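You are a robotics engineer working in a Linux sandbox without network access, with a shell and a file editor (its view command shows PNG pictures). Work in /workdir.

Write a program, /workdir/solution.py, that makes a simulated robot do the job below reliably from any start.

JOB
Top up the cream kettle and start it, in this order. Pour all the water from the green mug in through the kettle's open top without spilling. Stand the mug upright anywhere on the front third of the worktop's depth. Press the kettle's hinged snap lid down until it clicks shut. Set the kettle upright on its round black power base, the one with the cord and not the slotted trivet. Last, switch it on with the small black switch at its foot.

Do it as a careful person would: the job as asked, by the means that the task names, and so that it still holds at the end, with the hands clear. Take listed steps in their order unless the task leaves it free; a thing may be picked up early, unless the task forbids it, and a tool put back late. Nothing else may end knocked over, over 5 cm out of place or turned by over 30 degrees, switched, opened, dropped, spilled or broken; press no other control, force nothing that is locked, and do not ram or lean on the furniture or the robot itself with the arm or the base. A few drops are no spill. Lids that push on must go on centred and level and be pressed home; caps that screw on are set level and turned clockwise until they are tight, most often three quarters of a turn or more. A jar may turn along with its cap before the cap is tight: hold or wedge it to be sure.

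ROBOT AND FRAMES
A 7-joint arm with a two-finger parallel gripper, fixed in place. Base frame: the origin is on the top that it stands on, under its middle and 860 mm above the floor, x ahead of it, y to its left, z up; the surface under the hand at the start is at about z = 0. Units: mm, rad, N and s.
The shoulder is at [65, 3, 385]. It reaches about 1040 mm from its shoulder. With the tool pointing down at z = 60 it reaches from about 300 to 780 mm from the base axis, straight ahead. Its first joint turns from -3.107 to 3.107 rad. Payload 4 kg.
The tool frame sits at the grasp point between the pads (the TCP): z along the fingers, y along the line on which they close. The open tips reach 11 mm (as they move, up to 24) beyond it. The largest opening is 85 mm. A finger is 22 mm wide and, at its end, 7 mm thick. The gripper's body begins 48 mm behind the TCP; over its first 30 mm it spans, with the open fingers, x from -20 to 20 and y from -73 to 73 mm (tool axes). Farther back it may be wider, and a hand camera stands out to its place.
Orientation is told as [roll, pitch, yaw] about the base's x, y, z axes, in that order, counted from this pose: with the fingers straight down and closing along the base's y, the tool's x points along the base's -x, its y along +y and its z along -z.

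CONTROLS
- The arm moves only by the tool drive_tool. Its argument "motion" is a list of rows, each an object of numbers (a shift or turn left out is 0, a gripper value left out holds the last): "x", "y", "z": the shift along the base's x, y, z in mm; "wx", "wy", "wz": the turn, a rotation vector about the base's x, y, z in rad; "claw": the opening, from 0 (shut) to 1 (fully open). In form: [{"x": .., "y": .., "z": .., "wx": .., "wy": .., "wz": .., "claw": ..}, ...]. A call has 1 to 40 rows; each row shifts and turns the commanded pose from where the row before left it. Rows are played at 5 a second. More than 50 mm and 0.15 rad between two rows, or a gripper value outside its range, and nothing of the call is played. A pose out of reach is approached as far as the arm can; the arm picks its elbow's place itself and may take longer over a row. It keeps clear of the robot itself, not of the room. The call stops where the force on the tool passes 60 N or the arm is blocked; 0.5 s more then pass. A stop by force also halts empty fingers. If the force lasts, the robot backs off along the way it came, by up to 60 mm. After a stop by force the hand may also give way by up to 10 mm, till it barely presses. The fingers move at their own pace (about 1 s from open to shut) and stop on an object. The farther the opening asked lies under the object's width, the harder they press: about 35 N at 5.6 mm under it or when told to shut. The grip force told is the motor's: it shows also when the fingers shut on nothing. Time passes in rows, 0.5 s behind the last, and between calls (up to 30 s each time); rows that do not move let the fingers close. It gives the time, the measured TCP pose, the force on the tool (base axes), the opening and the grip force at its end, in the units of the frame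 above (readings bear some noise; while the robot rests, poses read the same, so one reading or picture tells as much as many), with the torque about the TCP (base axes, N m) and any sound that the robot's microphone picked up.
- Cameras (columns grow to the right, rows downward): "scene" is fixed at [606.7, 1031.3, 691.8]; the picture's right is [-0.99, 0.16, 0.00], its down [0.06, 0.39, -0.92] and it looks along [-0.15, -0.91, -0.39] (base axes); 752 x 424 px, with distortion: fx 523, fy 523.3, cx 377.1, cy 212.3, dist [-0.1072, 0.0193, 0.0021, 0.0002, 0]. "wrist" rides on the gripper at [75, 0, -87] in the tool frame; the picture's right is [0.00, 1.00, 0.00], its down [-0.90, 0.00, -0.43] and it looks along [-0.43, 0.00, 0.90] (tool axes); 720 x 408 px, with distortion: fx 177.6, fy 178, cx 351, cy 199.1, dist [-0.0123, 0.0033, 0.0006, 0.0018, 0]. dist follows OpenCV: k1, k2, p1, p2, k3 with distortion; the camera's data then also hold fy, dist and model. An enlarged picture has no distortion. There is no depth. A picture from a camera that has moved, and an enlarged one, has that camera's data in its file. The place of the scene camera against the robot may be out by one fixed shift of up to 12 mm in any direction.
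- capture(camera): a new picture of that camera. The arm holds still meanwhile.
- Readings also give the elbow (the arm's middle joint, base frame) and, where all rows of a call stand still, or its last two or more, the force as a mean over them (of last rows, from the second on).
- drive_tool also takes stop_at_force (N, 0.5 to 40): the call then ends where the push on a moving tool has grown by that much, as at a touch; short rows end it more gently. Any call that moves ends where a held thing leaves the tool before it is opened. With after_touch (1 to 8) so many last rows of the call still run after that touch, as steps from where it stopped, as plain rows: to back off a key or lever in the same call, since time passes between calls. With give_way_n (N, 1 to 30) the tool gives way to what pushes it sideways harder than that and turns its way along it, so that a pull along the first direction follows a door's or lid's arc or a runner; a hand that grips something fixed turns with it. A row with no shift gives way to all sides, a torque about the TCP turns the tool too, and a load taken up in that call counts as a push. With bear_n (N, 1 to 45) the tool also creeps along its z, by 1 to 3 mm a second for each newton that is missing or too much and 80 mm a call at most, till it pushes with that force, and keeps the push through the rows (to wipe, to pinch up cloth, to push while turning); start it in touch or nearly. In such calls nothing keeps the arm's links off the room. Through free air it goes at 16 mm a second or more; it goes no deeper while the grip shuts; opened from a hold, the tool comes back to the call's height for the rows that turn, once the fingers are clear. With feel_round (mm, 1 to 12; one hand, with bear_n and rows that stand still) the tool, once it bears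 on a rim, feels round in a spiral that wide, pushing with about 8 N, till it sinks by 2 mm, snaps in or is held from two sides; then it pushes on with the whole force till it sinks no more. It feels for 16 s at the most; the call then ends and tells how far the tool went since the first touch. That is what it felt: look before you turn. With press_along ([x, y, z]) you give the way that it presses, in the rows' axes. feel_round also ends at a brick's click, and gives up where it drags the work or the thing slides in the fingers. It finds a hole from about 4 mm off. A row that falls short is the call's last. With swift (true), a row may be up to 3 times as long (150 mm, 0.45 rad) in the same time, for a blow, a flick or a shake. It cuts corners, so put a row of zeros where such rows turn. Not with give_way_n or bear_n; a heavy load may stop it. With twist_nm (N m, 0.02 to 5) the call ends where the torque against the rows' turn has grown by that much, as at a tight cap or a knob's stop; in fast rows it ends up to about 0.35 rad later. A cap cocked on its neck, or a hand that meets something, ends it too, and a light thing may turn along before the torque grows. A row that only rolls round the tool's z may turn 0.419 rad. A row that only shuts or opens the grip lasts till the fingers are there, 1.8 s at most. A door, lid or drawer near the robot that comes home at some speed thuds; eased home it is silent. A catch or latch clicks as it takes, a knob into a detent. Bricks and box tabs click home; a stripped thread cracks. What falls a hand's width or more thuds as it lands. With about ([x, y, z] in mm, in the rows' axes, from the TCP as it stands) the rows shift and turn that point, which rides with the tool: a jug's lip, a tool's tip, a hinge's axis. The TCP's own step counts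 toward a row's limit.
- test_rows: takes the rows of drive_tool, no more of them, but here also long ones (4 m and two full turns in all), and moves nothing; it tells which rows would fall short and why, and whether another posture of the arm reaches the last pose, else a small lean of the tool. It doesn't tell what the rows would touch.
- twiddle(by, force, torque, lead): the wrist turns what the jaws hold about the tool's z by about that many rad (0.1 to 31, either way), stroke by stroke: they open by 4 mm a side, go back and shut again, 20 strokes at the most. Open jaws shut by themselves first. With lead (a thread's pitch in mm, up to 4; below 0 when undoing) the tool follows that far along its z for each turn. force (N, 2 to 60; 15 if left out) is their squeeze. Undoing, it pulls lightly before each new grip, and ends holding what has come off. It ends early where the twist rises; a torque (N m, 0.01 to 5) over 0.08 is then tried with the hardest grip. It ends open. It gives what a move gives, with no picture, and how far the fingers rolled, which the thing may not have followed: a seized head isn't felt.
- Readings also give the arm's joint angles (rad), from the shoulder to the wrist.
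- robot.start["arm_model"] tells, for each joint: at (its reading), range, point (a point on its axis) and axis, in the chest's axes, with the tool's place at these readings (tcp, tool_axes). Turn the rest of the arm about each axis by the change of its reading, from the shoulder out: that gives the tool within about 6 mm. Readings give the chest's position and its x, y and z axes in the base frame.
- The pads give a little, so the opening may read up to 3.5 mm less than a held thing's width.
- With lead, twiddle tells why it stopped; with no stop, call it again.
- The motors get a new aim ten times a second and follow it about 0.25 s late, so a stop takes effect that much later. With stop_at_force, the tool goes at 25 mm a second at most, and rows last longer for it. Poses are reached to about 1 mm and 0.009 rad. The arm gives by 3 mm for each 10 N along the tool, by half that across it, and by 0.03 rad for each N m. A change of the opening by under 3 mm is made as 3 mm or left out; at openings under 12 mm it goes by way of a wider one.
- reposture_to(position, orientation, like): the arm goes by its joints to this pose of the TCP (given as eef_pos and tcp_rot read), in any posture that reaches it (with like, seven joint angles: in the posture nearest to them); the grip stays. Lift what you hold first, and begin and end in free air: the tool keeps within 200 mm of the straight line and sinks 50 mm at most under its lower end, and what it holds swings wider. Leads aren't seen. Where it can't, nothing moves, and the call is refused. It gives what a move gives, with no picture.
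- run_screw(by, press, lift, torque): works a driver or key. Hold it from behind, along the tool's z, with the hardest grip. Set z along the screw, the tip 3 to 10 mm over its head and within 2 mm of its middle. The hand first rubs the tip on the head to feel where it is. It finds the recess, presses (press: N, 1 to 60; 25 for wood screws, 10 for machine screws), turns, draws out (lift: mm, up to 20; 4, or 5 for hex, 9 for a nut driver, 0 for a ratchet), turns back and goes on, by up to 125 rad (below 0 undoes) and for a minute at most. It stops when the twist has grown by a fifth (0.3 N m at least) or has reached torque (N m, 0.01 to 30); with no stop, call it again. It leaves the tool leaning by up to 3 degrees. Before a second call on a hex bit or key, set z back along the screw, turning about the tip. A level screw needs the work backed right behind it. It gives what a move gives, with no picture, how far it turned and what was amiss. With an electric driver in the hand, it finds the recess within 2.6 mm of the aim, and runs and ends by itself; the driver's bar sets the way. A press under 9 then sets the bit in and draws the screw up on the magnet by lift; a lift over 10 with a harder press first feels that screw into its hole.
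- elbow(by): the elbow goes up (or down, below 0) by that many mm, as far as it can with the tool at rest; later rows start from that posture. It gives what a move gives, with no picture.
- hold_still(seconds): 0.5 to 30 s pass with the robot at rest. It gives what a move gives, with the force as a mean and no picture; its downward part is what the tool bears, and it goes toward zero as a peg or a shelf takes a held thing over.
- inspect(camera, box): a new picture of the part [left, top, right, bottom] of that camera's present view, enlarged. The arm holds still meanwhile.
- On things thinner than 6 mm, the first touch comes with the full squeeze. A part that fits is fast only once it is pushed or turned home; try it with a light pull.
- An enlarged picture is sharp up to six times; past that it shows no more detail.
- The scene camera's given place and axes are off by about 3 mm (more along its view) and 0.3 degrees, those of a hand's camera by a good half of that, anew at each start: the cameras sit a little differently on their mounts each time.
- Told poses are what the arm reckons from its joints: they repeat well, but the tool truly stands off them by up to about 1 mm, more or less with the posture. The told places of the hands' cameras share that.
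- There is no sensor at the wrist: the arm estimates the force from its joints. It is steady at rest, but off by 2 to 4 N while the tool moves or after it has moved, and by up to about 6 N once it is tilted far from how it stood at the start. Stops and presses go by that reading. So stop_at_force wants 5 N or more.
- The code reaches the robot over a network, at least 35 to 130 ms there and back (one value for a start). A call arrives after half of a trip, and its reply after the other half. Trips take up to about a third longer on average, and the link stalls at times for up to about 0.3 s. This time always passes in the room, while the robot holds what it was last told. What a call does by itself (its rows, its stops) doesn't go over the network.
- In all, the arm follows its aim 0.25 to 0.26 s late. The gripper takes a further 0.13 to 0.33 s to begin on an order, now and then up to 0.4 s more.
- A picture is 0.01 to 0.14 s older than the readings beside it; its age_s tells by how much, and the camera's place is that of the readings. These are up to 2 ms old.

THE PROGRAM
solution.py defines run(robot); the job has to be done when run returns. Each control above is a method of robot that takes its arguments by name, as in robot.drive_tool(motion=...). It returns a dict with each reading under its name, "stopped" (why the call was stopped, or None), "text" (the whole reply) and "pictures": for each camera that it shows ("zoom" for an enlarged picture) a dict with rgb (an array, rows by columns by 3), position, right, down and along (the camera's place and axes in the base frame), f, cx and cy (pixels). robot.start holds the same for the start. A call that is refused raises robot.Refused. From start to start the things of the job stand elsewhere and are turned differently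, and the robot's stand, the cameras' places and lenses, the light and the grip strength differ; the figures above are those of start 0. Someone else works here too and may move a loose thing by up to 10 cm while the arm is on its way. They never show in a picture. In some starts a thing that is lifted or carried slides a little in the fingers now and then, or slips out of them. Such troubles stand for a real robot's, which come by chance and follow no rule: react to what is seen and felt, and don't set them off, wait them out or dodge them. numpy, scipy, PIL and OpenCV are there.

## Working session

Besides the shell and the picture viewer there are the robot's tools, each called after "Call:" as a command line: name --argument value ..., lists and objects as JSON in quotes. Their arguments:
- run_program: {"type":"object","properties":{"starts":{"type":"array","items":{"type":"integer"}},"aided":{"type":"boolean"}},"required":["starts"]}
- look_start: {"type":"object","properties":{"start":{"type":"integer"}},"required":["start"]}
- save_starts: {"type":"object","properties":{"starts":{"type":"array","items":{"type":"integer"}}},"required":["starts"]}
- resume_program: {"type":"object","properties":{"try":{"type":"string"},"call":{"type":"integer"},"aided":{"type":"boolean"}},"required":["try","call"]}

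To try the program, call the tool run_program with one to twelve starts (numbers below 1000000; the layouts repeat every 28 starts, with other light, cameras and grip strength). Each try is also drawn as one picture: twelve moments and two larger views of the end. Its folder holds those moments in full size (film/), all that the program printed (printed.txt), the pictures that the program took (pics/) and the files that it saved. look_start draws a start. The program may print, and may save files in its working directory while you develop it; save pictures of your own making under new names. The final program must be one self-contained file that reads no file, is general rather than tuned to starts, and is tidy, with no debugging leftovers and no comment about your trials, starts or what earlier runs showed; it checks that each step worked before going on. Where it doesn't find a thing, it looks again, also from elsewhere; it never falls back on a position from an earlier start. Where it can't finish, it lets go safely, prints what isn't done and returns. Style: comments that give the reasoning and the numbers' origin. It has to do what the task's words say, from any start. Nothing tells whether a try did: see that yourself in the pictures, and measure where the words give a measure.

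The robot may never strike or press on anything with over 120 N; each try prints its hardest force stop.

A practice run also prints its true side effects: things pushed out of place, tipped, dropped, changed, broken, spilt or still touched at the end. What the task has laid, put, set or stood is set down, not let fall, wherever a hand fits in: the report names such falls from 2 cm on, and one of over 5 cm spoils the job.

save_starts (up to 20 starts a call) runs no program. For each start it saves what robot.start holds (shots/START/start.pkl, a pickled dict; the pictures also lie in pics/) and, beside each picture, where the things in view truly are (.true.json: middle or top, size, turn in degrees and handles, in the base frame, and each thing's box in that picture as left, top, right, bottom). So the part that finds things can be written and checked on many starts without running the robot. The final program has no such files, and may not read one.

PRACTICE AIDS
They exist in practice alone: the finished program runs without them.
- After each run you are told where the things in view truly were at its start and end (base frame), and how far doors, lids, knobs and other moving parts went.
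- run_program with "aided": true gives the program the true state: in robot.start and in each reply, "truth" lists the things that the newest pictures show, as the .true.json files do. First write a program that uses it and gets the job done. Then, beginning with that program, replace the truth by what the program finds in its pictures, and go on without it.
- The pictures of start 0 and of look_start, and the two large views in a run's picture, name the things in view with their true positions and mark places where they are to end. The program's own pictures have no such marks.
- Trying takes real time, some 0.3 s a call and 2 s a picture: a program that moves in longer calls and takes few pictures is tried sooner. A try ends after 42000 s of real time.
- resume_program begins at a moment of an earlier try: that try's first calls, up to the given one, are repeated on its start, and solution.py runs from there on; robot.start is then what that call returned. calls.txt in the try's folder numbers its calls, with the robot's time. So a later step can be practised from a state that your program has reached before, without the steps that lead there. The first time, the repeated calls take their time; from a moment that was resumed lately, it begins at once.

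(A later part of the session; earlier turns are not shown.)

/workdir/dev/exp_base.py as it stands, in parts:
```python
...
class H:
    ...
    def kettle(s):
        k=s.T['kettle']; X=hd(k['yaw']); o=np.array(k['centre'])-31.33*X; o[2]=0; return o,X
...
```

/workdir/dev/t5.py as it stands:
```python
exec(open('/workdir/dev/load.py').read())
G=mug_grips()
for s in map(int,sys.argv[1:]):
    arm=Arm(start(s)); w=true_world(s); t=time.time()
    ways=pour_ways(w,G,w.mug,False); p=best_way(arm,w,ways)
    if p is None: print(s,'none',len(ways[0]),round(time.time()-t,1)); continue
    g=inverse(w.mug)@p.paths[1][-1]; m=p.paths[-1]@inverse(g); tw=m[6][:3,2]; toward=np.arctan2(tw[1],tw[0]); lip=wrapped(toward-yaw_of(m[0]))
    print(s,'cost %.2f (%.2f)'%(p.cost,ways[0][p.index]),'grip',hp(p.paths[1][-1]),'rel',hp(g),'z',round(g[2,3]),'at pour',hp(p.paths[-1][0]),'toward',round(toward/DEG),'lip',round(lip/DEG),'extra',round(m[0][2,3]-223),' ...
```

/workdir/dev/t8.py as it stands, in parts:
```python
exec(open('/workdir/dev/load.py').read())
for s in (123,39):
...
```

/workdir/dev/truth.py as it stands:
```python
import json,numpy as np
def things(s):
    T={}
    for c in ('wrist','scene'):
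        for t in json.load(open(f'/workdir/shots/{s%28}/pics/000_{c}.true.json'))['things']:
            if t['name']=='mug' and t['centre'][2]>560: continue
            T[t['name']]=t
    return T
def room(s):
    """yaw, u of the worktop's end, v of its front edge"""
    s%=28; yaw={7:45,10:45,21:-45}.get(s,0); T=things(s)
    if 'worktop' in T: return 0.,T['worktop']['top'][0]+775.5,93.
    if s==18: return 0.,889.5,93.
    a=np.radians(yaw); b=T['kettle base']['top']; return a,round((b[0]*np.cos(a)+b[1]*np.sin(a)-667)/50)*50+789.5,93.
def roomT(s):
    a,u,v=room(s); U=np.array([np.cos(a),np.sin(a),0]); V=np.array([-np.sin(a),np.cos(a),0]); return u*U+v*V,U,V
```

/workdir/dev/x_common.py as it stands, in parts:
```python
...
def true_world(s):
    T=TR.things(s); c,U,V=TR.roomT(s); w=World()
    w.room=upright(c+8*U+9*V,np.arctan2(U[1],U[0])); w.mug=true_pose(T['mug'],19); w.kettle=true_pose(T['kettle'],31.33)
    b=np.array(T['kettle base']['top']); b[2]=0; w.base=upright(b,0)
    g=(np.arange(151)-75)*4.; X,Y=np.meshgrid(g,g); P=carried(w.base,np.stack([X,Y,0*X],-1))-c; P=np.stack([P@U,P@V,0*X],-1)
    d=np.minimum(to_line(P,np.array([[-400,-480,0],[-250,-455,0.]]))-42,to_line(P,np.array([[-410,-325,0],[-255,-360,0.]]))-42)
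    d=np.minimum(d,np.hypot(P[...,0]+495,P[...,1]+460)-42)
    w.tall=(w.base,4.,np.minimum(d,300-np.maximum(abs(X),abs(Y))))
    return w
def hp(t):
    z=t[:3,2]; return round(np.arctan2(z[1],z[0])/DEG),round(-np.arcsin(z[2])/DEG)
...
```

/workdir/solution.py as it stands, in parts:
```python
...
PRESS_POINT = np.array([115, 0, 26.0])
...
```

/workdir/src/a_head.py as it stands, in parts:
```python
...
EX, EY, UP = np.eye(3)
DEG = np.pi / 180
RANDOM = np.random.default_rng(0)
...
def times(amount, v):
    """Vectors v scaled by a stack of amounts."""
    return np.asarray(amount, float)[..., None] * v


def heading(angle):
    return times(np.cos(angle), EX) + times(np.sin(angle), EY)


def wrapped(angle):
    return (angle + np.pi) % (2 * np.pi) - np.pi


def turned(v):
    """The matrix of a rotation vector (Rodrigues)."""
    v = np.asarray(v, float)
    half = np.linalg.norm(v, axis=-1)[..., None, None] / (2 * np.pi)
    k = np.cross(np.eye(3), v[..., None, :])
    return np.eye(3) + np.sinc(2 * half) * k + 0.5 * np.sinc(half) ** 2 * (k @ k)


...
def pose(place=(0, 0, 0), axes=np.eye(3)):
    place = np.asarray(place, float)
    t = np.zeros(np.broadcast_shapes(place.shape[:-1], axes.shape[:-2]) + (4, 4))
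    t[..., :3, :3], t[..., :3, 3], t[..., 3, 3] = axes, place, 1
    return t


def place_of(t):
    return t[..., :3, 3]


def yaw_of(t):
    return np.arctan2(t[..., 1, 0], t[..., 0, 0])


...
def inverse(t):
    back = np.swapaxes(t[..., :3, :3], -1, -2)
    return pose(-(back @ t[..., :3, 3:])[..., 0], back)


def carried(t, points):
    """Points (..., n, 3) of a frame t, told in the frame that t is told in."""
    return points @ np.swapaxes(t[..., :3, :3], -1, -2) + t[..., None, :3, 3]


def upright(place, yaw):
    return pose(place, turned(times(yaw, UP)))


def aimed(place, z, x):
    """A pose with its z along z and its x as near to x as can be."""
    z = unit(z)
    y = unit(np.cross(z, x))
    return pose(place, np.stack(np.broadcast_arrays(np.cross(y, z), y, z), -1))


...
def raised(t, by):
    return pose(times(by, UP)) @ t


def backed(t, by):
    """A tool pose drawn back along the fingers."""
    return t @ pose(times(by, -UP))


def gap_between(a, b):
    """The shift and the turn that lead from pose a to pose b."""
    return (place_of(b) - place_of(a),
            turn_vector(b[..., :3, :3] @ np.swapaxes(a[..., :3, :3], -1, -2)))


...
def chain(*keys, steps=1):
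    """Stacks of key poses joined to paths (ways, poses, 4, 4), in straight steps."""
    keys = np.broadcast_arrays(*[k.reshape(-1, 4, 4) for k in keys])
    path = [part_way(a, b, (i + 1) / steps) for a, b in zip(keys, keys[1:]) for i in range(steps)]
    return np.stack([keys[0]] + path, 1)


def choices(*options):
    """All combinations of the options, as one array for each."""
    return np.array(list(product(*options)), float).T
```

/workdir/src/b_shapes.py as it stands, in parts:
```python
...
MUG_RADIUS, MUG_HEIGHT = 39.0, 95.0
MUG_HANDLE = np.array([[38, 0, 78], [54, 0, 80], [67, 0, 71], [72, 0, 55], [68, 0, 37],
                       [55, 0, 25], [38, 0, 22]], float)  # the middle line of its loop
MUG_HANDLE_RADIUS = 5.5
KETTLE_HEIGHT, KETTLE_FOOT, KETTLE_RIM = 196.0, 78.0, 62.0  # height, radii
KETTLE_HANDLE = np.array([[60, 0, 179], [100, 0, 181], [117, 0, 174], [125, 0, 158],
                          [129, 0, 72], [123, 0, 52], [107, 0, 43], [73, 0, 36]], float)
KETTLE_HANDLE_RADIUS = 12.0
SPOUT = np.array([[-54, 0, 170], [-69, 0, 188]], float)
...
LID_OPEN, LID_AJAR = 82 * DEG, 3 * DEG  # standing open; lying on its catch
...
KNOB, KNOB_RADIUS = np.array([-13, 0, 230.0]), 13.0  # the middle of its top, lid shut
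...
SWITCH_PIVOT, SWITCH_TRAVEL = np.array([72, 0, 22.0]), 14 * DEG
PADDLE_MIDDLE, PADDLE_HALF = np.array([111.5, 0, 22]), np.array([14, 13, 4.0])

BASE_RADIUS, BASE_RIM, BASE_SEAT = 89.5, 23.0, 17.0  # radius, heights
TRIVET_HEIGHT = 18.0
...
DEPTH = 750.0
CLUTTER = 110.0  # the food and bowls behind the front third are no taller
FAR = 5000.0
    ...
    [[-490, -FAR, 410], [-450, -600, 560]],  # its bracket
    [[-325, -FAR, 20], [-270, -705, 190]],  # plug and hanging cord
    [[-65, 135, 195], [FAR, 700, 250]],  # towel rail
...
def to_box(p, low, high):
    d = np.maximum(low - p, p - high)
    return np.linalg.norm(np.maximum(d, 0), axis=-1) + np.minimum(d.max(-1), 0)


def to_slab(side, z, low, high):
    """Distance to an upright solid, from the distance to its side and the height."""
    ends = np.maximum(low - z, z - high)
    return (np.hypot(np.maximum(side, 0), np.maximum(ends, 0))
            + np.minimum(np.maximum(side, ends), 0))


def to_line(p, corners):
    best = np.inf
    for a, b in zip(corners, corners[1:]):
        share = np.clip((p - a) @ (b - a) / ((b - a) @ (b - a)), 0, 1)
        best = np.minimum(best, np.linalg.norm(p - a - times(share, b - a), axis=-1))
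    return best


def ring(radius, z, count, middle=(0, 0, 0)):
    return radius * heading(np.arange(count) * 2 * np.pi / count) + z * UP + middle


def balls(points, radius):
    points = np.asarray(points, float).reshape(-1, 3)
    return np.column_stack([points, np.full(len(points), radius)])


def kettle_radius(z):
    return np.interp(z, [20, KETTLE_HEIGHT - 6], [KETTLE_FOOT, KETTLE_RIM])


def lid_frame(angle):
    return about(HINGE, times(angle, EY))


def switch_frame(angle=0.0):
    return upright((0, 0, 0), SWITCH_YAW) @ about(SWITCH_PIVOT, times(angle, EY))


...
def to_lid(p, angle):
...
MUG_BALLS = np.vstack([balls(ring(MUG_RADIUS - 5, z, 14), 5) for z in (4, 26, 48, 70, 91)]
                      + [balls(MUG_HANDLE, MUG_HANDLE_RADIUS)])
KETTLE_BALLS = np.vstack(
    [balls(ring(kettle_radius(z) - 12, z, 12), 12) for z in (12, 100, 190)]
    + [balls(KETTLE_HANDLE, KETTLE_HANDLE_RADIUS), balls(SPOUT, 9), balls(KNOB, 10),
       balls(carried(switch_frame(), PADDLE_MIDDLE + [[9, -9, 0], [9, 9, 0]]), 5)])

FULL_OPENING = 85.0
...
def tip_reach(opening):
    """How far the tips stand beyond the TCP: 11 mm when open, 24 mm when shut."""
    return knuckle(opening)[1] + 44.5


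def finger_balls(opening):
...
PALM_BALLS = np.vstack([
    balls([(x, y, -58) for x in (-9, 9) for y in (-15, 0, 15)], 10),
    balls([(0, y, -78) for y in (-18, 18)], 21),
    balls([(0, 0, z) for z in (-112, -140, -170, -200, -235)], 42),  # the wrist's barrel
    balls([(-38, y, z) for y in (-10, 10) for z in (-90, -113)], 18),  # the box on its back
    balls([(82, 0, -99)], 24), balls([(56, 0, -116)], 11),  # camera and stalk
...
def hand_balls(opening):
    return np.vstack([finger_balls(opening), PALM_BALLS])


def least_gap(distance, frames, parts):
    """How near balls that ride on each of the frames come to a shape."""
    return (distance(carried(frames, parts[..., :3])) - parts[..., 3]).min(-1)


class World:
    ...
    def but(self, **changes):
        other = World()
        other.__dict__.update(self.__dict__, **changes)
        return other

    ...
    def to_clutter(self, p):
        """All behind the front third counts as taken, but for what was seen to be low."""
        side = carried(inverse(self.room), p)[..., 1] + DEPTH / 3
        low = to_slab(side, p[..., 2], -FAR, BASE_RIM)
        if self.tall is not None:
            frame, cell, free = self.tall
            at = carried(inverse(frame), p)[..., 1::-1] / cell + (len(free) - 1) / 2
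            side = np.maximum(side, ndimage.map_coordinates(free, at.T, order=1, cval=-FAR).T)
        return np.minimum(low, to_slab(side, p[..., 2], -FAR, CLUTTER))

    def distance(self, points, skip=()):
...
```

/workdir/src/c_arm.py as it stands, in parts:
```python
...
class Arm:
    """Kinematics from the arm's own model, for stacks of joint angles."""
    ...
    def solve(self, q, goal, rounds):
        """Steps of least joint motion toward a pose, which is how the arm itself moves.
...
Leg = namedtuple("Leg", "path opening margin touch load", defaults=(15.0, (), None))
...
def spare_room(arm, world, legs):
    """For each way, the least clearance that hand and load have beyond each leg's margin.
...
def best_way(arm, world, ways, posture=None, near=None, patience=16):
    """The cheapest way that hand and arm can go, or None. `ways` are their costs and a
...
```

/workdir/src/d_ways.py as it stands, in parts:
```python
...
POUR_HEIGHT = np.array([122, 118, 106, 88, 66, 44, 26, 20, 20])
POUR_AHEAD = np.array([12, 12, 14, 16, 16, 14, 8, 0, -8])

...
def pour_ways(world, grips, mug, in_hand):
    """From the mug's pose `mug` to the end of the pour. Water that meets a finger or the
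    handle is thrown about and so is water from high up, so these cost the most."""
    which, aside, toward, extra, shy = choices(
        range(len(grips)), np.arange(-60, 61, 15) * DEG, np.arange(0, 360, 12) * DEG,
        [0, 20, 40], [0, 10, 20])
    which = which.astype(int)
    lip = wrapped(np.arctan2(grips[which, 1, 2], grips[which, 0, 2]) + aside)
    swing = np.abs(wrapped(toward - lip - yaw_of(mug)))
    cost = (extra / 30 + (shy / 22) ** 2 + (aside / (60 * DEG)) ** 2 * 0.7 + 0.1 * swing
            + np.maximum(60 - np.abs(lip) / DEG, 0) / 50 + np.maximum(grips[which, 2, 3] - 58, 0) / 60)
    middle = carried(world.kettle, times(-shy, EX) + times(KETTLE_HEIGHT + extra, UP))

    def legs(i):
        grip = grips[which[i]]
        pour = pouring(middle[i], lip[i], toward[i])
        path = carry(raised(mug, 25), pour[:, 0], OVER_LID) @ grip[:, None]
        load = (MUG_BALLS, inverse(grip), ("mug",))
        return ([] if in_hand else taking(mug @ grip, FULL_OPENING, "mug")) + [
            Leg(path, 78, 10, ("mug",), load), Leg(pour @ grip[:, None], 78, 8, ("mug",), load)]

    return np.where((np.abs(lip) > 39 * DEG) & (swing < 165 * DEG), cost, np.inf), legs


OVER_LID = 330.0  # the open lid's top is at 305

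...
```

```bash
cd /workdir && for s in 263 319 347 403; do echo == $s; cut -c1-200 runs/013_start$s/spy.txt; done; for s in 95 151 179 207 235; do echo == $s; cut -c1-200 runs/011_start$s/spy.txt | sed -n 2,5p; done;  for s in 291 375; do echo == $s; cut -c1-200 runs/013_start$s/spy.txt | sed -n 2,5p; done
```

```text
== 263
  10 drive 23.4 [369  13  50] F [-1  4 -1] w 85.3 0   
  11 drive 25.1 [369  13  50] F [-1  2  1] w 77.1 35   [(mug, [[372, -10, 48], -76, 0])]
  12 drive 26.9 [370  13  74] F [ 0  2 -4] w 77.1 35   [(mug, [[372, -10, 72], -76, 1])]
  13 drive 32.7 [624  76 372] F [-2  2 -2] w 77.1 35   [(mug, [[634, 55, 369], -57, 0])]
  14 captu [(mug, [[634, 55, 370], -57, 0])]
  15 drive 39.6 [624  78 374] F [-1  0 -4] w 77.1 34   [(mug, [[644, 68, 367], -35, 114])]
  16 hold_ 42.3 [625  78 374] F [-1  0 -4] w 77.1 34   
  19 drive 46.9 [623  76 372] F [ 0  2 -3] w 77.1 34   [(mug, [[633, 55, 370], -57, 1])]
  20 drive 52.0 [370  12  72] F [-1  1 -1] w 76.4 33   [(mug, [[372, -8, 65], -80, 2])]
  21 drive 54.0 [370  14  55] F [ 0  2 -3] w 76.4 32 stopped in row 7: the force on the tool changed by as much a  [(mug, [[372, -7, 48], -80, 2])]
  22 drive 55.2 [370  14  55] F [0 2 0] w 85.3 0   [(mug, [[372, -4, 48], -80, 0])]
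  23 drive 56.9 [394  97  71] F [-1  0 -1] w 85.3 0   
== 319
  12 drive 30.9 [369  12  49] F [-1  2  0] w 85.3 0   
  13 drive 32.6 [369  13  50] F [ 0  2 -1] w 77.5 22   [(mug, [[374, -10, 48], -76, 0])]
  14 drive 34.4 [369  13  74] F [ 0  1 -4] w 77.5 22   [(mug, [[373, -10, 73], -75, 1])]
  15 drive 39.9 [588  32 372] F [ 0  3 -5] w 77.5 22   [(mug, [[604, 15, 370], -42, 0])]
  16 captu [(mug, [[603, 16, 370], -42, 0])]
  17 drive 47.0 [588  35 373] F [-1  0 -3] w 77.5 22   [(mug, [[608, 34, 363], -7, 114])]
  18 hold_ 49.5 [588  35 374] F [-1  0 -3] w 77.5 22   [(mug, [[609, 34, 364], -7, 114])]
  21 drive 54.2 [588  34 372] F [ 0  2 -3] w 77.5 21   [(mug, [[604, 17, 371], -43, 0])]
  22 drive 59.0 [368  13  74] F [ 0  3 -3] w 76.7 21   [(mug, [[374, -10, 72], -73, 1])]
  23 drive 61.2 [369  13  50] F [0 2 1] w 76.7 21 stopped in row 8: the force on the tool changed by as much a  [(mug, [[374, -9, 48], -73, 0])]
  24 drive 62.4 [369  13  50] F [1 2 1] w 85.3 0   
  25 drive 64.0 [377 100  71] F [-1  3 -1] w 85.3 0   
== 347
  12 drive 30.8 [369  14  49] F [4 6 0] w 85.1 0   
  13 drive 32.7 [369  14  49] F [4 5 0] w 77.5 37   
  14 drive 34.6 [369  14  75] F [ 5  2 -4] w 77.5 37   [(mug, [[373, -9, 73], -76, 0])]
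  15 drive 40.0 [584  20 371] F [ 4  2 -3] w 78.1 36   [(mug, [[599, 8, 317], -39, 1]), (kettle, [[586, 2, 98], -108, 0]), (lid, 3)]
  17 drive 47.0 [584  22 373] F [ 0  3 -3] w 78.1 37   [(mug, [[618, 67, 390], -9, 114])]
  18 hold_ 49.6 [584  22 374] F [ 0  3 -3] w 78.1 37   
  21 drive 54.7 [583  21 373] F [ 2  3 -3] w 78.1 37   [(mug, [[599, 9, 318], -38, 1])]
  22 drive 59.3 [369  11  86] F [ 3  4 28] w 77.5 37   [(mug, [[375, -6, 48], -71, 0])]
  23 drive 60.5 [369  11  86] F [4 5 1] w 77.5 37 stopped in row 3: the force on the tool changed by as much a  
  24 drive 61.7 [369  11  86] F [4 4 0] w 85.1 0   
  25 drive 63.5 [378 100  72] F [4 3 0] w 85.1 0   
== 403
  8 drive 14.2 [369  13  49] F [-1 -1  2] w 85.1 0   
  9 drive 16.1 [369  13  49] F [-1  0  3] w 77.5 28   
  10 drive 17.9 [369  13  75] F [-1  0 -3] w 77.5 28   [(mug, [[374, -10, 74], -76, 1])]
  11 drive 19.4 [369  13 155] F [0 0 2] w 25.3 1 stopped in row 5: the held thing left the tool; the commande  [(mug, [[375, -6, 48], -72, 0])]
== 95
  11 drive 27.1 [369  14  49] F [0 2 3] w 77.7 41   [(mug, [[373, -10, 48], -76, 0])]
  12 drive 28.9 [369  13  74] F [-1  0 -3] w 77.7 41   [(mug, [[373, -10, 73], -76, 0])]
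  13 drive 35.0 [610  61 371] F [-1  0 -1] w 77.7 41   [(mug, [[617, 39, 369], -67, 0])]
  15 drive 41.9 [611  62 374] F [ 0 -1 -2] w 77.7 41   [(mug, [[631, 53, 364], -31, 114])]
== 151
  6 drive 12.2 [369   6  68] F [ 0 -1  1] w 78.8 38   [(mug, [[373, -9, 48], -76, 0])]
  7 drive 13.9 [368   5  93] F [ 1 -1 -5] w 78.8 38   [(mug, [[373, -10, 72], -76, 1])]
  8 drive 19.5 [592  27 392] F [ 1  0 -4] w 78.8 37   [(mug, [[585, 13, 371], -118, 1])]
  10 drive 26.3 [590  40 364] F [ 2 -3 -4] w 78.8 38   [(mug, [[582, 26, 384], 156, 114])]
== 179
  7 drive 13.3 [369  13  49] F [-1  3  2] w 77.5 38   
  8 drive 15.1 [368  13  74] F [-1  2 -4] w 77.5 37   [(mug, [[372, -10, 73], -76, 0])]
  9 drive 21.0 [611  61 373] F [-1  2 -1] w 77.5 37   [(mug, [[618, 39, 372], -67, 0])]
  11 drive 25.3 [611  63 374] F [-1 -1 -1] w 77.5 37   [(mug, [[630, 54, 364], -31, 114])]
== 207
  11 drive 25.8 [369  14  49] F [-3  0  3] w 77.5 32   
  12 drive 27.6 [369  13  74] F [-2 -1 -4] w 77.5 33   [(mug, [[373, -10, 72], -76, 1])]
  13 drive 33.3 [610  60 372] F [ 0 -3 -2] w 77.5 32   [(mug, [[617, 38, 370], -67, 1])]
  15 drive 40.1 [620  74 377] F [-1  0 -3] w 77.5 32   [(mug, [[632, 56, 367], -56, 57])]
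== 235
  6 drive 10.9 [370   6  68] F [ 1 -1  1] w 78.3 42   
  7 drive 12.6 [370   6  93] F [ 3 -2 -2] w 78.3 42   [(mug, [[373, -9, 72], -75, 0])]
  8 drive 18.1 [595   6 392] F [ 2  0 -4] w 78.3 42   [(mug, [[591, -7, 371], -104, 1])]
  10 drive 24.9 [595  21 365] F [-1 -3 -9] w 78.3 42   [(mug, [[591, 4, 386], 139, 112])]
== 291
  6 drive 11.2 [369  14  50] F [-3  1  0] w 77.5 35   [(mug, [[374, -10, 48], -76, 0])]
  7 drive 13.0 [369  13  74] F [-4  1 -5] w 77.5 36   [(mug, [[373, -10, 71], -75, 0])]
  8 drive 19.0 [634  86 372] F [-5  0 -3] w 77.5 35   [(mug, [[642, 63, 370], -66, 0])]
  9 captu [(mug, [[642, 64, 370], -66, 0])]
== 375
  7 drive 11.7 [370  13  49] F [ 0  1 -2] w 77.2 36   
  8 drive 13.4 [370  13  75] F [ 0  2 -6] w 77.2 36   [(mug, [[372, -10, 73], -76, 0])]
  9 drive 19.4 [626  79 372] F [-2  2 -7] w 76.3 33   [(mug, [[635, 59, 370], -61, 1])]
  11 drive 23.4 [628  82 374] F [-2  1 -3] w 76.3 34   [(mug, [[647, 73, 367], -35, 113])]
```

```bash
cd /workdir && python3 - <<'E'
s=open('src/d_ways.py').read()
s=s.replace("POUR_AHEAD = np.array([12, 12, 14, 16, 16, 14, 8, 0, -8])","POUR_AHEAD = np.array([10, 10, 12, 14, 14, 12, 7, 1, -5])")
s=s.replace("[0, 20, 40], [0, 10, 20])","[5, 35, 65, 100], [0, 8])")
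s=s.replace("cost = (extra / 30 + (shy / 22) ** 2 + (aside / (60 * DEG)) ** 2 * 0.7 + 0.1 * swing","cost = (extra / 110 + shy / 40 + (aside / (60 * DEG)) ** 4 * 0.6 + 0.1 * swing")
s=s.replace('''Leg(path, 78, 10, ("mug",), load), Leg(pour @ grip[:, None], 78, 8, ("mug",), load)]''','''Leg(path, 78, 10, ("mug",), load), Leg(pour @ grip[:, None], 78, 12, ("mug",), load)]''')
s=s.replace("OVER_LID = 330.0","OVER_LID = 335.0")
open('src/d_ways.py','w').write(s)
s=open('dev/t5.py').read()
s=s.replace("heading(toward)*12","heading(toward)*10")
open('dev/t5.py','w').write(s)
E
export OMP_NUM_THREADS=1 OPENBLAS_NUM_THREADS=1
(python3 dev/t5.py $(seq 0 13) > /tmp/o1 & python3 dev/t5.py $(seq 14 27) > /tmp/o2; wait); cat /tmp/o1 /tmp/o2
```

```text
0 cost 1.77 (1.16) grip (-82, 52) rel (140, 52) z 72 at pour (-93, 52) toward -108 lip 125 extra 100 shy 0 kyaw 155 [ 0.91  0.77  0.24  2.12  0.59  0.74 -2.66] 6.5 s
1 cost 1.78 (1.13) grip (-139, 52) rel (-160, 52) z 68 at pour (-108, 52) toward -108 lip -160 extra 100 shy 0 kyaw 83 [ 0.73  0.91  0.49  1.78 -0.14  1.15 -2.62] 7.2 s
2 cost 1.41 (1.15) grip (-102, 52) rel (160, 52) z 68 at pour (-78, 52) toward -108 lip 130 extra 100 shy 0 kyaw 131 [ 0.95  1.02  0.92  1.98 -0.22  0.73 -1.81] 3.9 s
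3 cost 1.70 (1.46) grip (-152, 52) rel (-20, 52) z 68 at pour (-66, 52) toward -96 lip -50 extra 100 shy 0 kyaw -176 [ 0.69  1.1   0.96  1.75 -0.46  1.26 -2.19] 6.5 s
4 none 129600 10.7
5 cost 2.62 (1.14) grip (-146, 52) rel (50, 52) z 68 at pour (-111, 52) toward -96 lip 65 extra 100 shy 0 kyaw 83 [ 0.44  0.91  0.37  1.72 -0.    1.16 -2.66] 11.9 s
6 cost 2.94 (1.51) grip (138, 36) rel (-50, 36) z 67 at pour (-15, 36) toward -60 lip -95 extra 100 shy 0 kyaw -161 [-0.67  1.37 -0.81  1.19  0.27  1.61  2.37] 7.8 s
7 none 129600 7.5
8 none 129600 3.7
9 cost 1.06 (0.35) grip (-114, 14) rel (50, 14) z 49 at pour (-99, 14) toward -84 lip 65 extra 35 shy 0 kyaw -105 [ 0.9   1.53  0.54  1.21  0.1   1.63 -2.54] 3.2 s
10 cost 1.81 (1.31) grip (-25, 36) rel (150, 36) z 79 at pour (3, 36) toward -12 lip 135 extra 100 shy 0 kyaw 20 [ 1.19  1.17 -0.76  2.12 -1.9  -1.58 -0.27] 8.4 s
11 cost 0.79 (0.72) grip (-106, 22) rel (-30, 22) z 50 at pour (-54, 22) toward -84 lip -60 extra 65 shy 0 kyaw -111 [ 1.24  1.6   1.03  1.35 -0.32  1.52 -2.13] 2.9 s
12 cost 1.46 (1.23) grip (117, 52) rel (-140, 52) z 72 at pour (69, 52) toward 84 lip -125 extra 100 shy 0 kyaw 164 [-0.77  0.86 -0.53  2.06 -0.09  0.79  2.42] 5.3 s
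13 cost 1.73 (0.96) grip (-75, 52) rel (140, 52) z 72 at pour (-63, 52) toward -108 lip 95 extra 35 shy 8 kyaw -36 [ 1.37  1.16  1.22  2.19 -0.74  0.6  -1.08] 5.1 s
14 cost 1.31 (1.19) grip (-110, 52) rel (150, 52) z 68 at pour (-66, 52) toward -96 lip 120 extra 100 shy 0 kyaw 174 [ 0.89  0.9   0.53  1.86  0.06  0.95 -2.39] 3.0 s
15 cost 1.28 (1.11) grip (89, 52) rel (-170, 52) z 68 at pour (69, 52) toward 84 lip -155 extra 100 shy 0 kyaw -7 [-0.8   0.83 -0.29  1.99 -0.49  0.78  2.55] 5.6 s
16 cost 1.06 (0.94) grip (-97, 14) rel (-50, 14) z 49 at pour (-81, 14) toward -96 lip -65 extra 100 shy 0 kyaw -7 [ 1.31  1.5   0.54  1.44  0.03  1.48 -2.58] 2.8 s
17 cost 1.33 (1.18) grip (-92, 52) rel (150, 52) z 68 at pour (-54, 52) toward -84 lip 120 extra 100 shy 0 kyaw -178 [ 0.75  0.86  0.28  1.84  0.44  0.89 -2.48] 2.9 s
18 cost 1.03 (0.92) grip (-95, 36) rel (-160, 36) z 75 at pour (-69, 36) toward -84 lip -175 extra 65 shy 0 kyaw -56 [ 1.18  1.26  0.93  1.81 -0.14  0.94 -2.01] 1.9 s
19 cost 1.18 (0.96) grip (-88, 22) rel (-30, 22) z 50 at pour (-78, 22) toward -108 lip -60 extra 100 shy 0 kyaw 141 [ 1.29  1.48  0.82  1.7  -0.02  1.03 -2.24] 2.2 s
20 cost 1.08 (0.36) grip (-110, 14) rel (50, 14) z 49 at pour (-87, 14) toward -72 lip 65 extra 35 shy 0 kyaw -45 [ 1.04  1.56  0.55  1.1   0.03  1.74 -2.56] 4.7 s
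21 cost 1.11 (0.94) grip (-148, 22) rel (-50, 22) z 50 at pour (-129, 22) toward -144 lip -65 extra 100 shy 0 kyaw 141 [ 0.37  1.35  0.56  1.8   0.06  1.11 -2.55] 3.1 s
22 cost 1.06 (0.92) grip (122, 36) rel (160, 36) z 75 at pour (96, 36) toward 96 lip 160 extra 65 shy 0 kyaw 79 [-1.05  1.27 -0.86  1.72  0.28  1.23  2.23] 3.4 s
23 none 129600 10.9
24 cost 1.55 (0.71) grip (-85, 14) rel (20, 14) z 49 at pour (-48, 14) toward 12 lip 80 extra 5 shy 0 kyaw -13 [ 1.11  1.41  0.13  1.49 -2.63 -1.47  0.23] 6.9 s
25 cost 0.96 (0.91) grip (100, 36) rel (160, 36) z 75 at pour (81, 36) toward 96 lip 175 extra 65 shy 0 kyaw 90 [-1.05  1.16 -0.64  1.77 -0.1   1.01  2.36] 2.7 s
26 cost 1.15 (0.80) grip (-101, 36) rel (160, 36) z 75 at pour (-51, 36) toward -96 lip 115 extra 5 shy 8 kyaw -9 [ 1.23  1.36  1.1   1.83 -0.37  1.03 -1.83] 2.8 s
27 cost 1.70 (1.25) grip (-119, 52) rel (-140, 52) z 72 at pour (-57, 52) toward -72 lip -155 extra 100 shy 0 kyaw -98 [ 0.76  0.9   0.37  1.71  0.09  1.12 -2.58] 7.8 s
```

```bash
cd /workdir && cat > src/d_ways.py <<'E'
# ---------------------------------------------------------------- ways to do each step
# Each function gives the costs of many ways and a function that makes the legs of some.

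STAND_OFF = 90.0  # the hand stops this far short of a thing and looks at it again
HOVER = 25.0  # a carried thing's last stop over the place where it is set down
OVER_LID, OVER_CLUTTER = 335.0, CLUTTER + 40  # carrying heights; the open lid's top is at 305
PINCH = 46.0  # the opening that passes the kettle's handle with 11 mm on each side
WRENCH = 54.0  # with a finger inside that handle: 15 mm to the bar, and room to the body


def slanted(turn, dip):
    """The direction with this heading that points down by this angle."""
    return times(np.cos(dip), heading(turn)) - times(np.sin(dip), UP)


def at_height(t, z):
    return raised(t, z - t[..., 2, 3])


def across(start, spot, swing, z, steps=9):
    """Paths of an upright thing at the height z to a spot, turning by swing on the way."""
    share = np.linspace(0, 1, steps)
    places = place_of(start) + times(share, (spot - place_of(start))[..., None, :])
    return at_height(upright(places, yaw_of(start) + swing[:, None] * share), z)


def swings(start, yaw, long_way):
    """The turn from a pose's yaw to another yaw, the short or the long way round."""
    swing = wrapped(yaw - yaw_of(start))
    return swing - long_way * np.sign(swing) * 2 * np.pi


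def taking(grip, opening, name):
    """The legs on which the open hand comes to a grip along its fingers."""
    return [Leg(chain(backed(grip, STAND_OFF)), opening),
            Leg(chain(backed(grip, STAND_OFF / 2), grip), opening, 6, (name,))]


def leaving(grip, opening, name):
    return [Leg(chain(grip, backed(grip, STAND_OFF), steps=2), opening, 6, (name,))]


def holding(path, grip, name, margin=10.0):
    """The leg on which the hand carries a thing along a path of that thing."""
    parts, width = (MUG_BALLS, 78) if name == "mug" else (KETTLE_BALLS, 24)
    return [Leg(path @ grip[..., None, :, :], width, margin, (name,), (parts, inverse(grip), (name,)))]


def front_spots(world, away_from, apart):
    """Places along the middle of the front third, the better the farther from a thing."""
    x, y = choices(np.arange(-700, -160, 30), -DEPTH / 6 + np.array([-35, 0, 35]))
    spots = carried(world.room, np.column_stack([x, y, 0 * x]))
    crowded = np.maximum(apart - np.linalg.norm(spots - place_of(away_from), axis=1), 0)
    return spots, crowded / 150 + np.abs(y + DEPTH / 6) / 200


def mug_grips(turn, dip, z, short):
    """Tool poses in the mug's frame across its middle, if the mug leaves room for them."""
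    grips = backed(aimed(times(z, UP), slanted(turn, dip), heading(turn) + UP), short)
    handle = least_gap(lambda p: to_line(p, MUG_HANDLE), grips, finger_balls(80)) - MUG_HANDLE_RADIUS
    return grips[np.minimum(least_gap(to_mug, grips, PALM_BALLS), handle) > 4.5]


# To pour, the hand comes almost level with the mug's handle beyond the fingertips. It holds
# the mug at half its height, 5 mm short of its axis so that the palm clears the rim.
SIDE_GRIPS = mug_grips(*choices(np.arange(-50, 51, 10) * DEG, np.array([14, 22]) * DEG, [48], [5]))
TOP_GRIPS = mug_grips(*choices(np.r_[-45:46:15, 135:226:15] * DEG, np.array([55, 70, 85]) * DEG, [66], [0]))

# The lip's height over the kettle's rim at each tilt, so that the mug's wall and foot clear
# the rim by 15 mm. Water first runs back along the wall, so the lip starts past the middle.
POUR_TILT = np.array([0, 15, 30, 45, 60, 75, 90, 102, 114]) * DEG
POUR_HEIGHT = np.array([122, 118, 106, 88, 66, 44, 26, 20, 20])
POUR_AHEAD = np.array([10, 10, 12, 14, 14, 12, 7, 1, -5])


def pouring(middle, lip, toward):
    """The mug's poses as it tilts over the point of its rim at the angle `lip`."""
    middle, lip, toward = (np.asarray(v)[:, None] for v in (middle, lip, toward))
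    where = middle + times(POUR_AHEAD, heading(toward)) + times(POUR_HEIGHT, UP)
    tilt = turned(times(POUR_TILT, heading(toward + np.pi / 2)))
    return (pose(where, tilt) @ upright((0, 0, 0), toward - lip)
            @ pose(-MUG_RADIUS * heading(lip) - MUG_HEIGHT * UP))


def pour_ways(world, mug, held=None):
    """From the mug's pose to the end of the pour. The open lid often forces the mug higher.
    Water that meets a finger or the handle is thrown about, so the lip keeps from both."""
    grips = SIDE_GRIPS if held is None else held[None]
    which, aside, toward, extra, shy = choices(
        range(len(grips)), np.arange(-52.5, 53, 15) * DEG, np.arange(0, 360, 10) * DEG,
        [5, 35, 65, 100, 115], [0, 8])
    which = which.astype(int)
    lip = wrapped(np.arctan2(grips[which, 1, 2], grips[which, 0, 2]) + aside)
    swing = swings(mug, toward - lip, 0)
    cost = (extra / 110 + shy / 40 + 0.6 * (aside / (60 * DEG)) ** 4 + 0.1 * np.abs(swing)
            + np.maximum(60 - np.abs(lip) / DEG, 0) / 50)
    middle = carried(world.kettle, times(-shy, EX) + times(KETTLE_HEIGHT + extra, UP))

    def legs(i):
        grip, pour = grips[which[i]], pouring(middle[i], lip[i], toward[i])
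        over = across(mug, place_of(pour[:, 0]), swing[i], OVER_LID)
        lift = taking(mug @ grip, FULL_OPENING, "mug") + holding(
            chain(raised(mug, HOVER), over[:, 0], steps=4), grip, "mug")
        return (lift if held is None else []) + holding(over, grip, "mug") + holding(
            np.concatenate([chain(over[:, -1], pour[:, 0], steps=2), pour[:, 1:]], 1), grip, "mug", 12)

    return np.where(np.abs(lip) > 39 * DEG, cost, np.inf), legs


def mug_down_ways(world, mug, held):
    """From the mug's pose in the air to a place on the front third, and off it."""
    spots, spot_cost = front_spots(world, world.kettle, 380)
    which, swing = choices(range(len(spots)), np.arange(-165, 166, 15) * DEG)
    which = which.astype(int)

    def legs(i):
        over = across(mug, spots[which[i]], swing[i], max(mug[2, 3], HOVER))
        down = chain(over[:, -1], at_height(over[:, -1], HOVER), steps=4)
        return (holding(over, held, "mug") + holding(down, held, "mug")
                + leaving(at_height(over[:, -1], 0) @ held, FULL_OPENING, "mug"))

    return spot_cost[which] + 0.08 * np.abs(swing), legs


def shift_ways(world, name, goal):
    """To stand the mug or the kettle at a goal from where it can be taken for its step.
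    The mug is lifted from above. The kettle is drawn along by the top bar of its handle,
    since it would swing down in this grip."""
    thing = getattr(world, name)
    grips, opening, z = (TOP_GRIPS, FULL_OPENING, HOVER) if name == "mug" else (BAR_GRIPS, PINCH, 0)
    which, long_way = choices(range(len(grips)), [0, 1])
    grip, swing = grips[which.astype(int)], swings(thing, yaw_of(goal), long_way)

    def legs(i):
        path = across(thing, place_of(goal), swing[i], z, 13)
        carry, = holding(path, grip[i], name)
        carry = carry._replace(load=carry.load[:2] + ((name, "top"),))
        return taking(thing @ grip[i], opening, name) + [carry] + leaving(goal @ grip[i], opening, name)

    return np.where(np.abs(swing) < 230 * DEG, 0.2 * np.abs(swing) + grip[:, 2, 2] + 1, np.inf), legs


def pointing(lean, toward, roll):
    """Poses of the shut hand, leaning to point toward a heading, that have the lowest part of
    the fingertips at the origin: the middle of their end, of an edge, or a corner."""
    tools = aimed((0, 0, 0), slanted(toward, np.pi / 2 - lean), heading(toward) + UP) @ upright((0, 0, 0), roll)
    corners = carried(tools, np.array([[x, y, tip_reach(0)] for x in (-10, 10) for y in (-6, 6)]))
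    weight = np.exp(-corners[..., 2:] / 1.5)
    lowest = (weight * corners).sum(1) / weight.sum(1)
    lowest[:, 2] = corners[..., 2].min(1)
    return pose(-lowest) @ tools


def pressing(spot, hands, touch):
    """The legs on which the fingertips come to a spot and straight down on it."""
    on = pose(spot) @ hands
    return [Leg(chain(backed(raised(on, 20), STAND_OFF)), 0), Leg(chain(raised(on, 20)), 0, 7),
            Leg(chain(raised(on, -4)), 0, 4, (touch,))]


def lid_ways(world):
    """The fingertips sweep the open lid over by its knob; a lid that lies on its catch they
    press straight down on its knob, since a push from the side would slide the kettle."""
    lean, toward, roll = choices(np.array([6, 18, 30, 42, 54]) * DEG, np.arange(0, 360, 20) * DEG,
                                 np.array([0, 90, -90]) * DEG)
    hands = pointing(lean, toward, roll)
    knob = carried(lid_frame(world.lid), KNOB[None])[0]
    behind, swept, knob = carried(world.kettle, knob + np.array([[42, 0, -4], [-50, 0, -4], [0, 0, 0]]))

    def legs(i):
        if world.lid < LID_OPEN / 2:
            return pressing(knob, hands[i], "lid")
        start = pose(behind) @ hands[i]
        return [Leg(chain(backed(start, STAND_OFF)), 0), Leg(chain(start), 0, 10),
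                Leg(chain(pose(swept) @ hands[i]), 0, 10, ("lid",))]

    return lean ** 2 + 0.15 * np.abs(roll), legs


def switch_ways(world):
    """The hand leans in from outside, so that it clears the kettle's body and handle."""
    lean, aside, roll = choices(np.array([12, 24, 36]) * DEG, np.arange(-60, 61, 30) * DEG,
                                np.array([0, 90, -90, 180]) * DEG)
    paddle = world.kettle @ switch_frame()
    hands = pointing(lean, yaw_of(paddle) + np.pi + aside, roll)
    return (lean ** 2 + 0.1 * np.abs(aside) + 0.15 * np.abs(roll),
            lambda i: pressing(carried(paddle, PRESS_POINT[None])[0], hands[i], "switch"))


def bar_grips():
    """Tool poses in the kettle's frame that pinch the top bar of its handle from above."""
    dip, side = choices(np.arange(55, 126, 10) * DEG, [-1, 1])
    grips = aimed([95, 0, 182], slanted(0 * dip, dip), times(side, EX))
    return grips[least_gap(lambda p: to_lid(p, LID_AJAR), grips, hand_balls(PINCH)) > 8]


def wrench_grips():
    """Tool poses in the kettle's frame with one finger inside the upright bar of the handle
    and one outside it. Pads on the bar's sides would let the 1.5 kg swing down between them."""
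    side, dip = choices([-1, 1], np.array([20, 32, 44]) * DEG)
    return backed(aimed([126, 0, 128], slanted(side * np.pi / 2, dip), UP), -2)


BAR_GRIPS, WRENCH_GRIPS = bar_grips(), wrench_grips()
BASE_YAWS = np.arange(0, 360, 10) * DEG


def base_yaw_costs(arm, world):
    """How well the kettle's handle and switch are clear, and the switch can be pressed, for
    each turn of the kettle on its base."""
    costs = []
    for yaw in BASE_YAWS:
        there = world.but(kettle=upright(place_of(world.base) + BASE_SEAT * UP, yaw), lid=0)
        room = least_gap(lambda p: there.distance(p, ("kettle",)), there.kettle, KETTLE_JUTS)
        cost, legs = switch_ways(there)
        press = spare_room(arm, there, legs(np.arange(len(cost)))) if room > 5 else np.zeros(1)
        costs.append(2 / (1 + (press > 0).sum()) + 4 / room if (press > 0).any() else np.inf)
    return np.array(costs)


def kettle_ways(world, yaw_costs, kettle, held=None):
    """From the kettle's pose to the base, and off its handle."""
    grips = WRENCH_GRIPS if held is None else held[None]
    which, yaw, long_way = choices(range(len(grips)), range(len(BASE_YAWS)), [0, 1]).astype(int)
    swing = swings(kettle, BASE_YAWS[yaw], long_way)
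    dip = -np.arcsin(grips[which, 2, 2])
    cost = yaw_costs[yaw] + 0.1 * np.abs(swing) + 0.5 * np.abs(dip - 32 * DEG)

    def legs(i):
        grip, over = grips[which[i]], across(kettle, place_of(world.base), swing[i], OVER_CLUTTER, 13)
        seated = at_height(over[:, -1], BASE_SEAT)
        lift = taking(kettle @ grip, WRENCH, "kettle") + holding(
            chain(raised(kettle, HOVER), over[:, 0], steps=2), grip, "kettle", 6)
        down = Leg(chain(raised(seated, HOVER), seated) @ grip[:, None], 24, 6, ("kettle",))
        return ((lift if held is None else []) + holding(over, grip, "kettle", 6) + [down]
                + leaving(seated @ grip, WRENCH, "kettle"))

    return np.where(np.abs(swing) < 260 * DEG, cost, np.inf), legs


def goals(world, name):
    """Where to stand a thing that can't be taken where it is, the likeliest first. The hand
    has most room for the mug from the open front, and for the kettle with its handle toward
    the front or the back."""
    thing, other = (world.mug, world.kettle) if name == "mug" else (world.kettle, world.mug)
    spots, cost = front_spots(world, other, 330)
    cost += np.linalg.norm(spots - place_of(thing), axis=1) / 300
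    out = np.linalg.norm(spots[:, :2] - [60, 0], axis=1)
    cost += np.maximum(np.abs(out - (330 if name == "mug" else 560)) - 40, 0) / 80
    which, yaw = choices(range(len(spots)), np.array(
        [-130, -90, -50] if name == "mug" else [-120, -90, -60, 60, 90, 120, 150]) * DEG + yaw_of(world.room))
    cost = cost[which.astype(int)] + 0.25 * np.abs(swings(thing, yaw, 0))
    order = np.argsort(cost + RANDOM.uniform(0, 0.4, len(cost)))[:30]
    return upright(spots[which[order].astype(int)], yaw[order])
E
python3 - <<'E'
s=open('/workdir/src/b_shapes.py').read()
s=s.replace('''KETTLE_BALLS = np.vstack(
    [balls(ring(kettle_radius(z) - 12, z, 12), 12) for z in (12, 100, 190)]
    + [balls(KETTLE_HANDLE, KETTLE_HANDLE_RADIUS), balls(SPOUT, 9), balls(KNOB, 10),
       balls(carried(switch_frame(), PADDLE_MIDDLE + [[9, -9, 0], [9, 9, 0]]), 5)])
''','''KETTLE_JUTS = np.vstack([  # handle and switch
    balls(KETTLE_HANDLE[1:-1], KETTLE_HANDLE_RADIUS),
    balls(carried(switch_frame(), PADDLE_MIDDLE + [[9, -9, 0], [9, 9, 0]]), 5)])
KETTLE_BALLS = np.vstack([balls(ring(kettle_radius(z) - 12, z, 12), 12) for z in (12, 100, 190)]
                         + [KETTLE_JUTS, balls(SPOUT, 9), balls(KNOB, 10)])
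''')
s=s.replace("PADDLE_MIDDLE, PADDLE_HALF = np.array([111.5, 0, 22]), np.array([14, 13, 4.0])\n","PADDLE_MIDDLE, PADDLE_HALF = np.array([111.5, 0, 22]), np.array([14, 13, 4.0])\nPRESS_POINT = np.array([115, 0, 26.0])\n")
s=s.replace("[[-325, -FAR, 20], [-270, -705, 190]]","[[-325, -FAR, 20], [-270, -690, 190]]")
s=s.replace("low = to_slab(side, p[..., 2], -FAR, BASE_RIM)","low = to_slab(side, p[..., 2], -FAR, TRIVET_HEIGHT)")
open('/workdir/src/b_shapes.py','w').write(s)
for f in ('/workdir/dev/load.py','/workdir/dev/x_common.py'):
    s=open(f).read()
    s=s.replace("    d=np.minimum(d,np.hypot(P[...,0]+495,P[...,1]+460)-42)\n","    d=np.minimum(d,to_box(P,np.array([-550,-510,-9]),np.array([-190,-255,9.])))\n")
    open(f,'w').write(s)
E
cat > dev/t9.py <<'E'
exec(open('/workdir/dev/load.py').read())
print(len(SIDE_GRIPS),len(TOP_GRIPS),[hp(g) for g in BAR_GRIPS]) if sys.argv[2]=='0' else 0
jit=int(sys.argv[1])
def jiggle(w,name,rng):
    for k in range(100):
        a=rng.uniform(0,7); t=upright(place_of(getattr(w,name))+rng.uniform(40,100)*heading(a),yaw_of(getattr(w,name))+rng.uniform(-.4,.4))
        parts=MUG_BALLS if name=='mug' else KETTLE_BALLS
        if least_gap(lambda p:w.distance(p,(name,'top')),t,parts)>15 and (inverse(w.room)@t)[1,3]<-45: setattr(w,name,t); return
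def stage(arm,w,name,ways,limit):
    p=best_way(arm,w,ways(w),patience=8)
    if p and p.cost<limit: return '-',p
    for k,g in enumerate(goals(w,name)):
        sh=best_way(arm,w,shift_ways(w,name,g),patience=3)
        if not sh: continue
        w2=w.but(**{name:g}); p2=best_way(arm,w2,ways(w2),patience=6)
        if p2 and p2.cost<limit+k*.1:
            d=gap_between(getattr(w,name),g); setattr(w,name,g); return 'shift#%d %.0fmm %.0fdeg c%.1f'%(k,np.linalg.norm(d[0]),d[1][2]/DEG,sh.cost),p2
    return 'NOSHIFT',p
def end(arm,p):
    q=p.posture
    for t in np.concatenate(p.paths): q=arm.solve(q,t,4)[0]
    return q
for s in map(int,sys.argv[2:]):
    arm=Arm(start(s)); w=true_world(s); t=time.time(); o=[s]
    if jit: rng=np.random.default_rng(s+100*jit); jiggle(w,'mug',rng); jiggle(w,'kettle',rng)
    how,p=stage(arm,w,'mug',lambda w:pour_ways(w,w.mug),1.6); o+=['MUG',how]
    if p:
        g=inverse(w.mug)@p.paths[1][-1]; o+=['%.2f'%p.cost,'x%d'%round((p.paths[-1][2]@inverse(g))[2,3]-223)]
        q=p.posture
        for T in np.concatenate(p.paths[:4]): q=arm.solve(q,T,4)[0]
        d=best_way(arm,w,mug_down_ways(w,p.paths[3][-1]@inverse(g),g),posture=q); o+=['down',d and '%.2f'%d.cost]
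        if d: w.mug=d.paths[-1][0]@inverse(g)
    else: o+=['NONE']
    o+=['%.0fs'%(time.time()-t)]; t=time.time()
    p=best_way(arm,w,lid_ways(w)); o+=['| lid',p and '%.2f'%p.cost]; w.lid=LID_AJAR
    p=best_way(arm,w,lid_ways(w)); o+=[p and '%.2f'%p.cost]; w.lid=0
    yc=base_yaw_costs(arm,w); o+=['| yaws',int(np.isfinite(yc).sum())]
    how,p=stage(arm,w,'kettle',lambda w:kettle_ways(w,yc,w.kettle),2.2); o+=['KET',how]
    if p:
        g=inverse(w.kettle)@p.paths[1][-1]; w.kettle=p.paths[-1][0]@inverse(g); o+=['%.2f'%p.cost,hp(g),'yaw',round(wrapped(yaw_of(w.kettle)-yaw_of(w.room))/DEG)]
        p=best_way(arm,w,switch_ways(w)); o+=['| sw',p and '%.2f'%p.cost]
    else: o+=['NONE']
    print(*o,'%.0fs'%(time.time()-t),flush=True)
E
export OMP_NUM_THREADS=1 OPENBLAS_NUM_THREADS=1
(python3 dev/t9.py 0 $(seq 0 13) > /tmp/o1 & python3 dev/t9.py 0 $(seq 14 27) > /tmp/o2; wait); cat /tmp/o1 /tmp/o2
```

```text
22 28 [(0, 75), (0, 85), (0, 85), (-180, 85), (-180, 85), (-180, 75), (-180, 75), (-180, 65), (-180, 65), (-180, 55), (-180, 55)]
0 MUG shift#3 10mm 92deg c0.4 1.87 x115 down 0.04 20s | lid 0.01 0.01 | yaws 8 KET - 1.05 (90, 44) yaw 160 | sw 0.41 0s
1 MUG shift#2 92mm -71deg c0.9 1.80 x100 down 0.94 8s | lid 0.01 0.01 | yaws 10 KET shift#16 72mm 67deg c0.2 0.87 (90, 44) yaw 160 | sw 0.41 3s
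2 MUG shift#0 91mm -148deg c1.2 1.17 x100 down 0.04 5s | lid 0.01 0.01 | yaws 4 KET NOSHIFT NONE 3s
3 MUG shift#4 47mm 42deg c0.6 1.43 x100 down 0.06 20s | lid 0.05 0.10 | yaws 11 KET - 0.74 (90, 32) yaw 160 | sw 0.41 0s
4 MUG shift#1 36mm 51deg c1.1 1.40 x35 down 1.70 11s | lid 0.01 0.01 | yaws 10 KET - 1.47 (90, 44) yaw 160 | sw 0.41 0s
5 MUG shift#3 15mm 106deg c0.6 1.60 x100 down 0.44 20s | lid 0.01 0.01 | yaws 10 KET shift#9 69mm 67deg c0.5 1.13 (90, 44) yaw 160 | sw 0.41 2s
6 MUG shift#0 68mm 42deg c0.2 1.58 x65 down 0.36 7s | lid 0.01 0.01 | yaws 9 KET - 1.28 (90, 32) yaw -180 | sw 1.06 0s
7 MUG shift#8 12mm 61deg c0.8 2.11 x100 down 1.42 32s | lid 0.01 0.01 | yaws 8 KET shift#25 60mm 59deg c0.5 1.29 (90, 44) yaw 155 | sw 0.41 3s
8 MUG shift#1 46mm 61deg c0.4 1.66 x100 down 0.20 9s | lid 0.19 0.23 | yaws 8 KET shift#1 158mm -12deg c0.4 1.49 (90, 44) yaw 160 | sw 0.41 1s
9 MUG - 0.85 x35 down 0.76 2s | lid 0.01 0.01 | yaws 8 KET shift#4 28mm 45deg c0.2 1.38 (90, 44) yaw 160 | sw 0.41 1s
10 MUG shift#16 40mm 130deg c1.0 2.70 x115 down 2.38 81s | lid 0.01 0.01 | yaws 8 KET - 1.05 (90, 44) yaw 165 | sw 0.46 0s
11 MUG - 0.69 x35 down 0.18 1s | lid 0.01 0.01 | yaws 10 KET shift#3 25mm 51deg c0.2 1.10 (90, 44) yaw 160 | sw 0.41 1s
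12 MUG shift#0 110mm 13deg c0.3 1.21 x100 down 0.06 4s | lid 0.01 0.01 | yaws 10 KET - 0.86 (90, 44) yaw 160 | sw 0.41 0s
13 MUG shift#0 15mm 125deg c0.5 1.25 x65 down 0.08 4s | lid 0.39 0.10 | yaws 2 KET NOSHIFT NONE 0s
14 MUG shift#1 33mm -150deg c1.0 1.03 x100 down 0.04 8s | lid 0.10 0.10 | yaws 10 KET - 0.83 (90, 32) yaw 160 | sw 0.41 0s
15 MUG shift#2 47mm -29deg c0.2 1.34 x35 down 0.37 13s | lid 0.10 0.01 | yaws 8 KET - 1.62 (90, 44) yaw 160 | sw 0.41 0s
16 MUG - 1.20 x100 down 0.68 2s | lid 0.01 0.01 | yaws 10 KET - 1.24 (90, 44) yaw 170 | sw 0.75 0s
17 MUG shift#2 16mm 112deg c0.4 1.71 x115 down 0.69 12s | lid 0.10 0.10 | yaws 8 KET - 0.81 (90, 32) yaw 160 | sw 0.41 0s
18 MUG shift#0 64mm -115deg c0.6 0.54 x35 down 0.10 4s | lid 0.10 0.01 | yaws 13 KET - 0.91 (90, 32) yaw 170 | sw 0.48 0s
19 MUG - 1.17 x100 down 0.04 1s | lid 0.01 0.01 | yaws 8 KET shift#0 13mm 9deg c0.0 1.27 (90, 44) yaw 160 | sw 0.41 0s
20 MUG - 0.97 x35 down 0.83 3s | lid 0.01 0.01 | yaws 11 KET - 0.81 (90, 44) yaw 160 | sw 0.41 0s
21 MUG - 1.06 x100 down 0.66 2s | lid 0.01 0.01 | yaws 9 KET - 0.67 (90, 32) yaw 155 | sw 0.41 0s
22 MUG - 1.56 x115 down 0.78 3s | lid 0.01 0.01 | yaws 11 KET shift#0 62mm -19deg c0.1 1.67 (-90, 44) yaw 100 | sw 1.13 1s
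23 MUG shift#0 18mm -33deg c0.3 0.40 x35 down 0.15 3s | lid 0.01 0.01 | yaws 10 KET shift#4 24mm 39deg c0.1 1.10 (90, 44) yaw 160 | sw 0.41 1s
24 MUG shift#0 57mm 15deg c0.3 1.48 x100 down 0.57 6s | lid 0.01 0.01 | yaws 10 KET - 1.46 (90, 44) yaw 170 | sw 0.75 0s
25 MUG - 1.22 x115 down 0.26 2s | lid 0.01 0.01 | yaws 8 KET shift#12 21mm 60deg c0.2 1.07 (90, 44) yaw 160 | sw 0.41 2s
26 MUG shift#0 49mm 131deg c0.8 1.43 x5 down 0.18 6s | lid 0.87 0.07 | yaws 8 KET NOSHIFT NONE 0s
27 MUG shift#0 53mm -71deg c0.5 0.46 x35 down 0.35 3s | lid 0.01 0.01 | yaws 10 KET shift#11 88mm -22deg c0.1 1.61 (90, 44) yaw 160 | sw 0.41 1s
```

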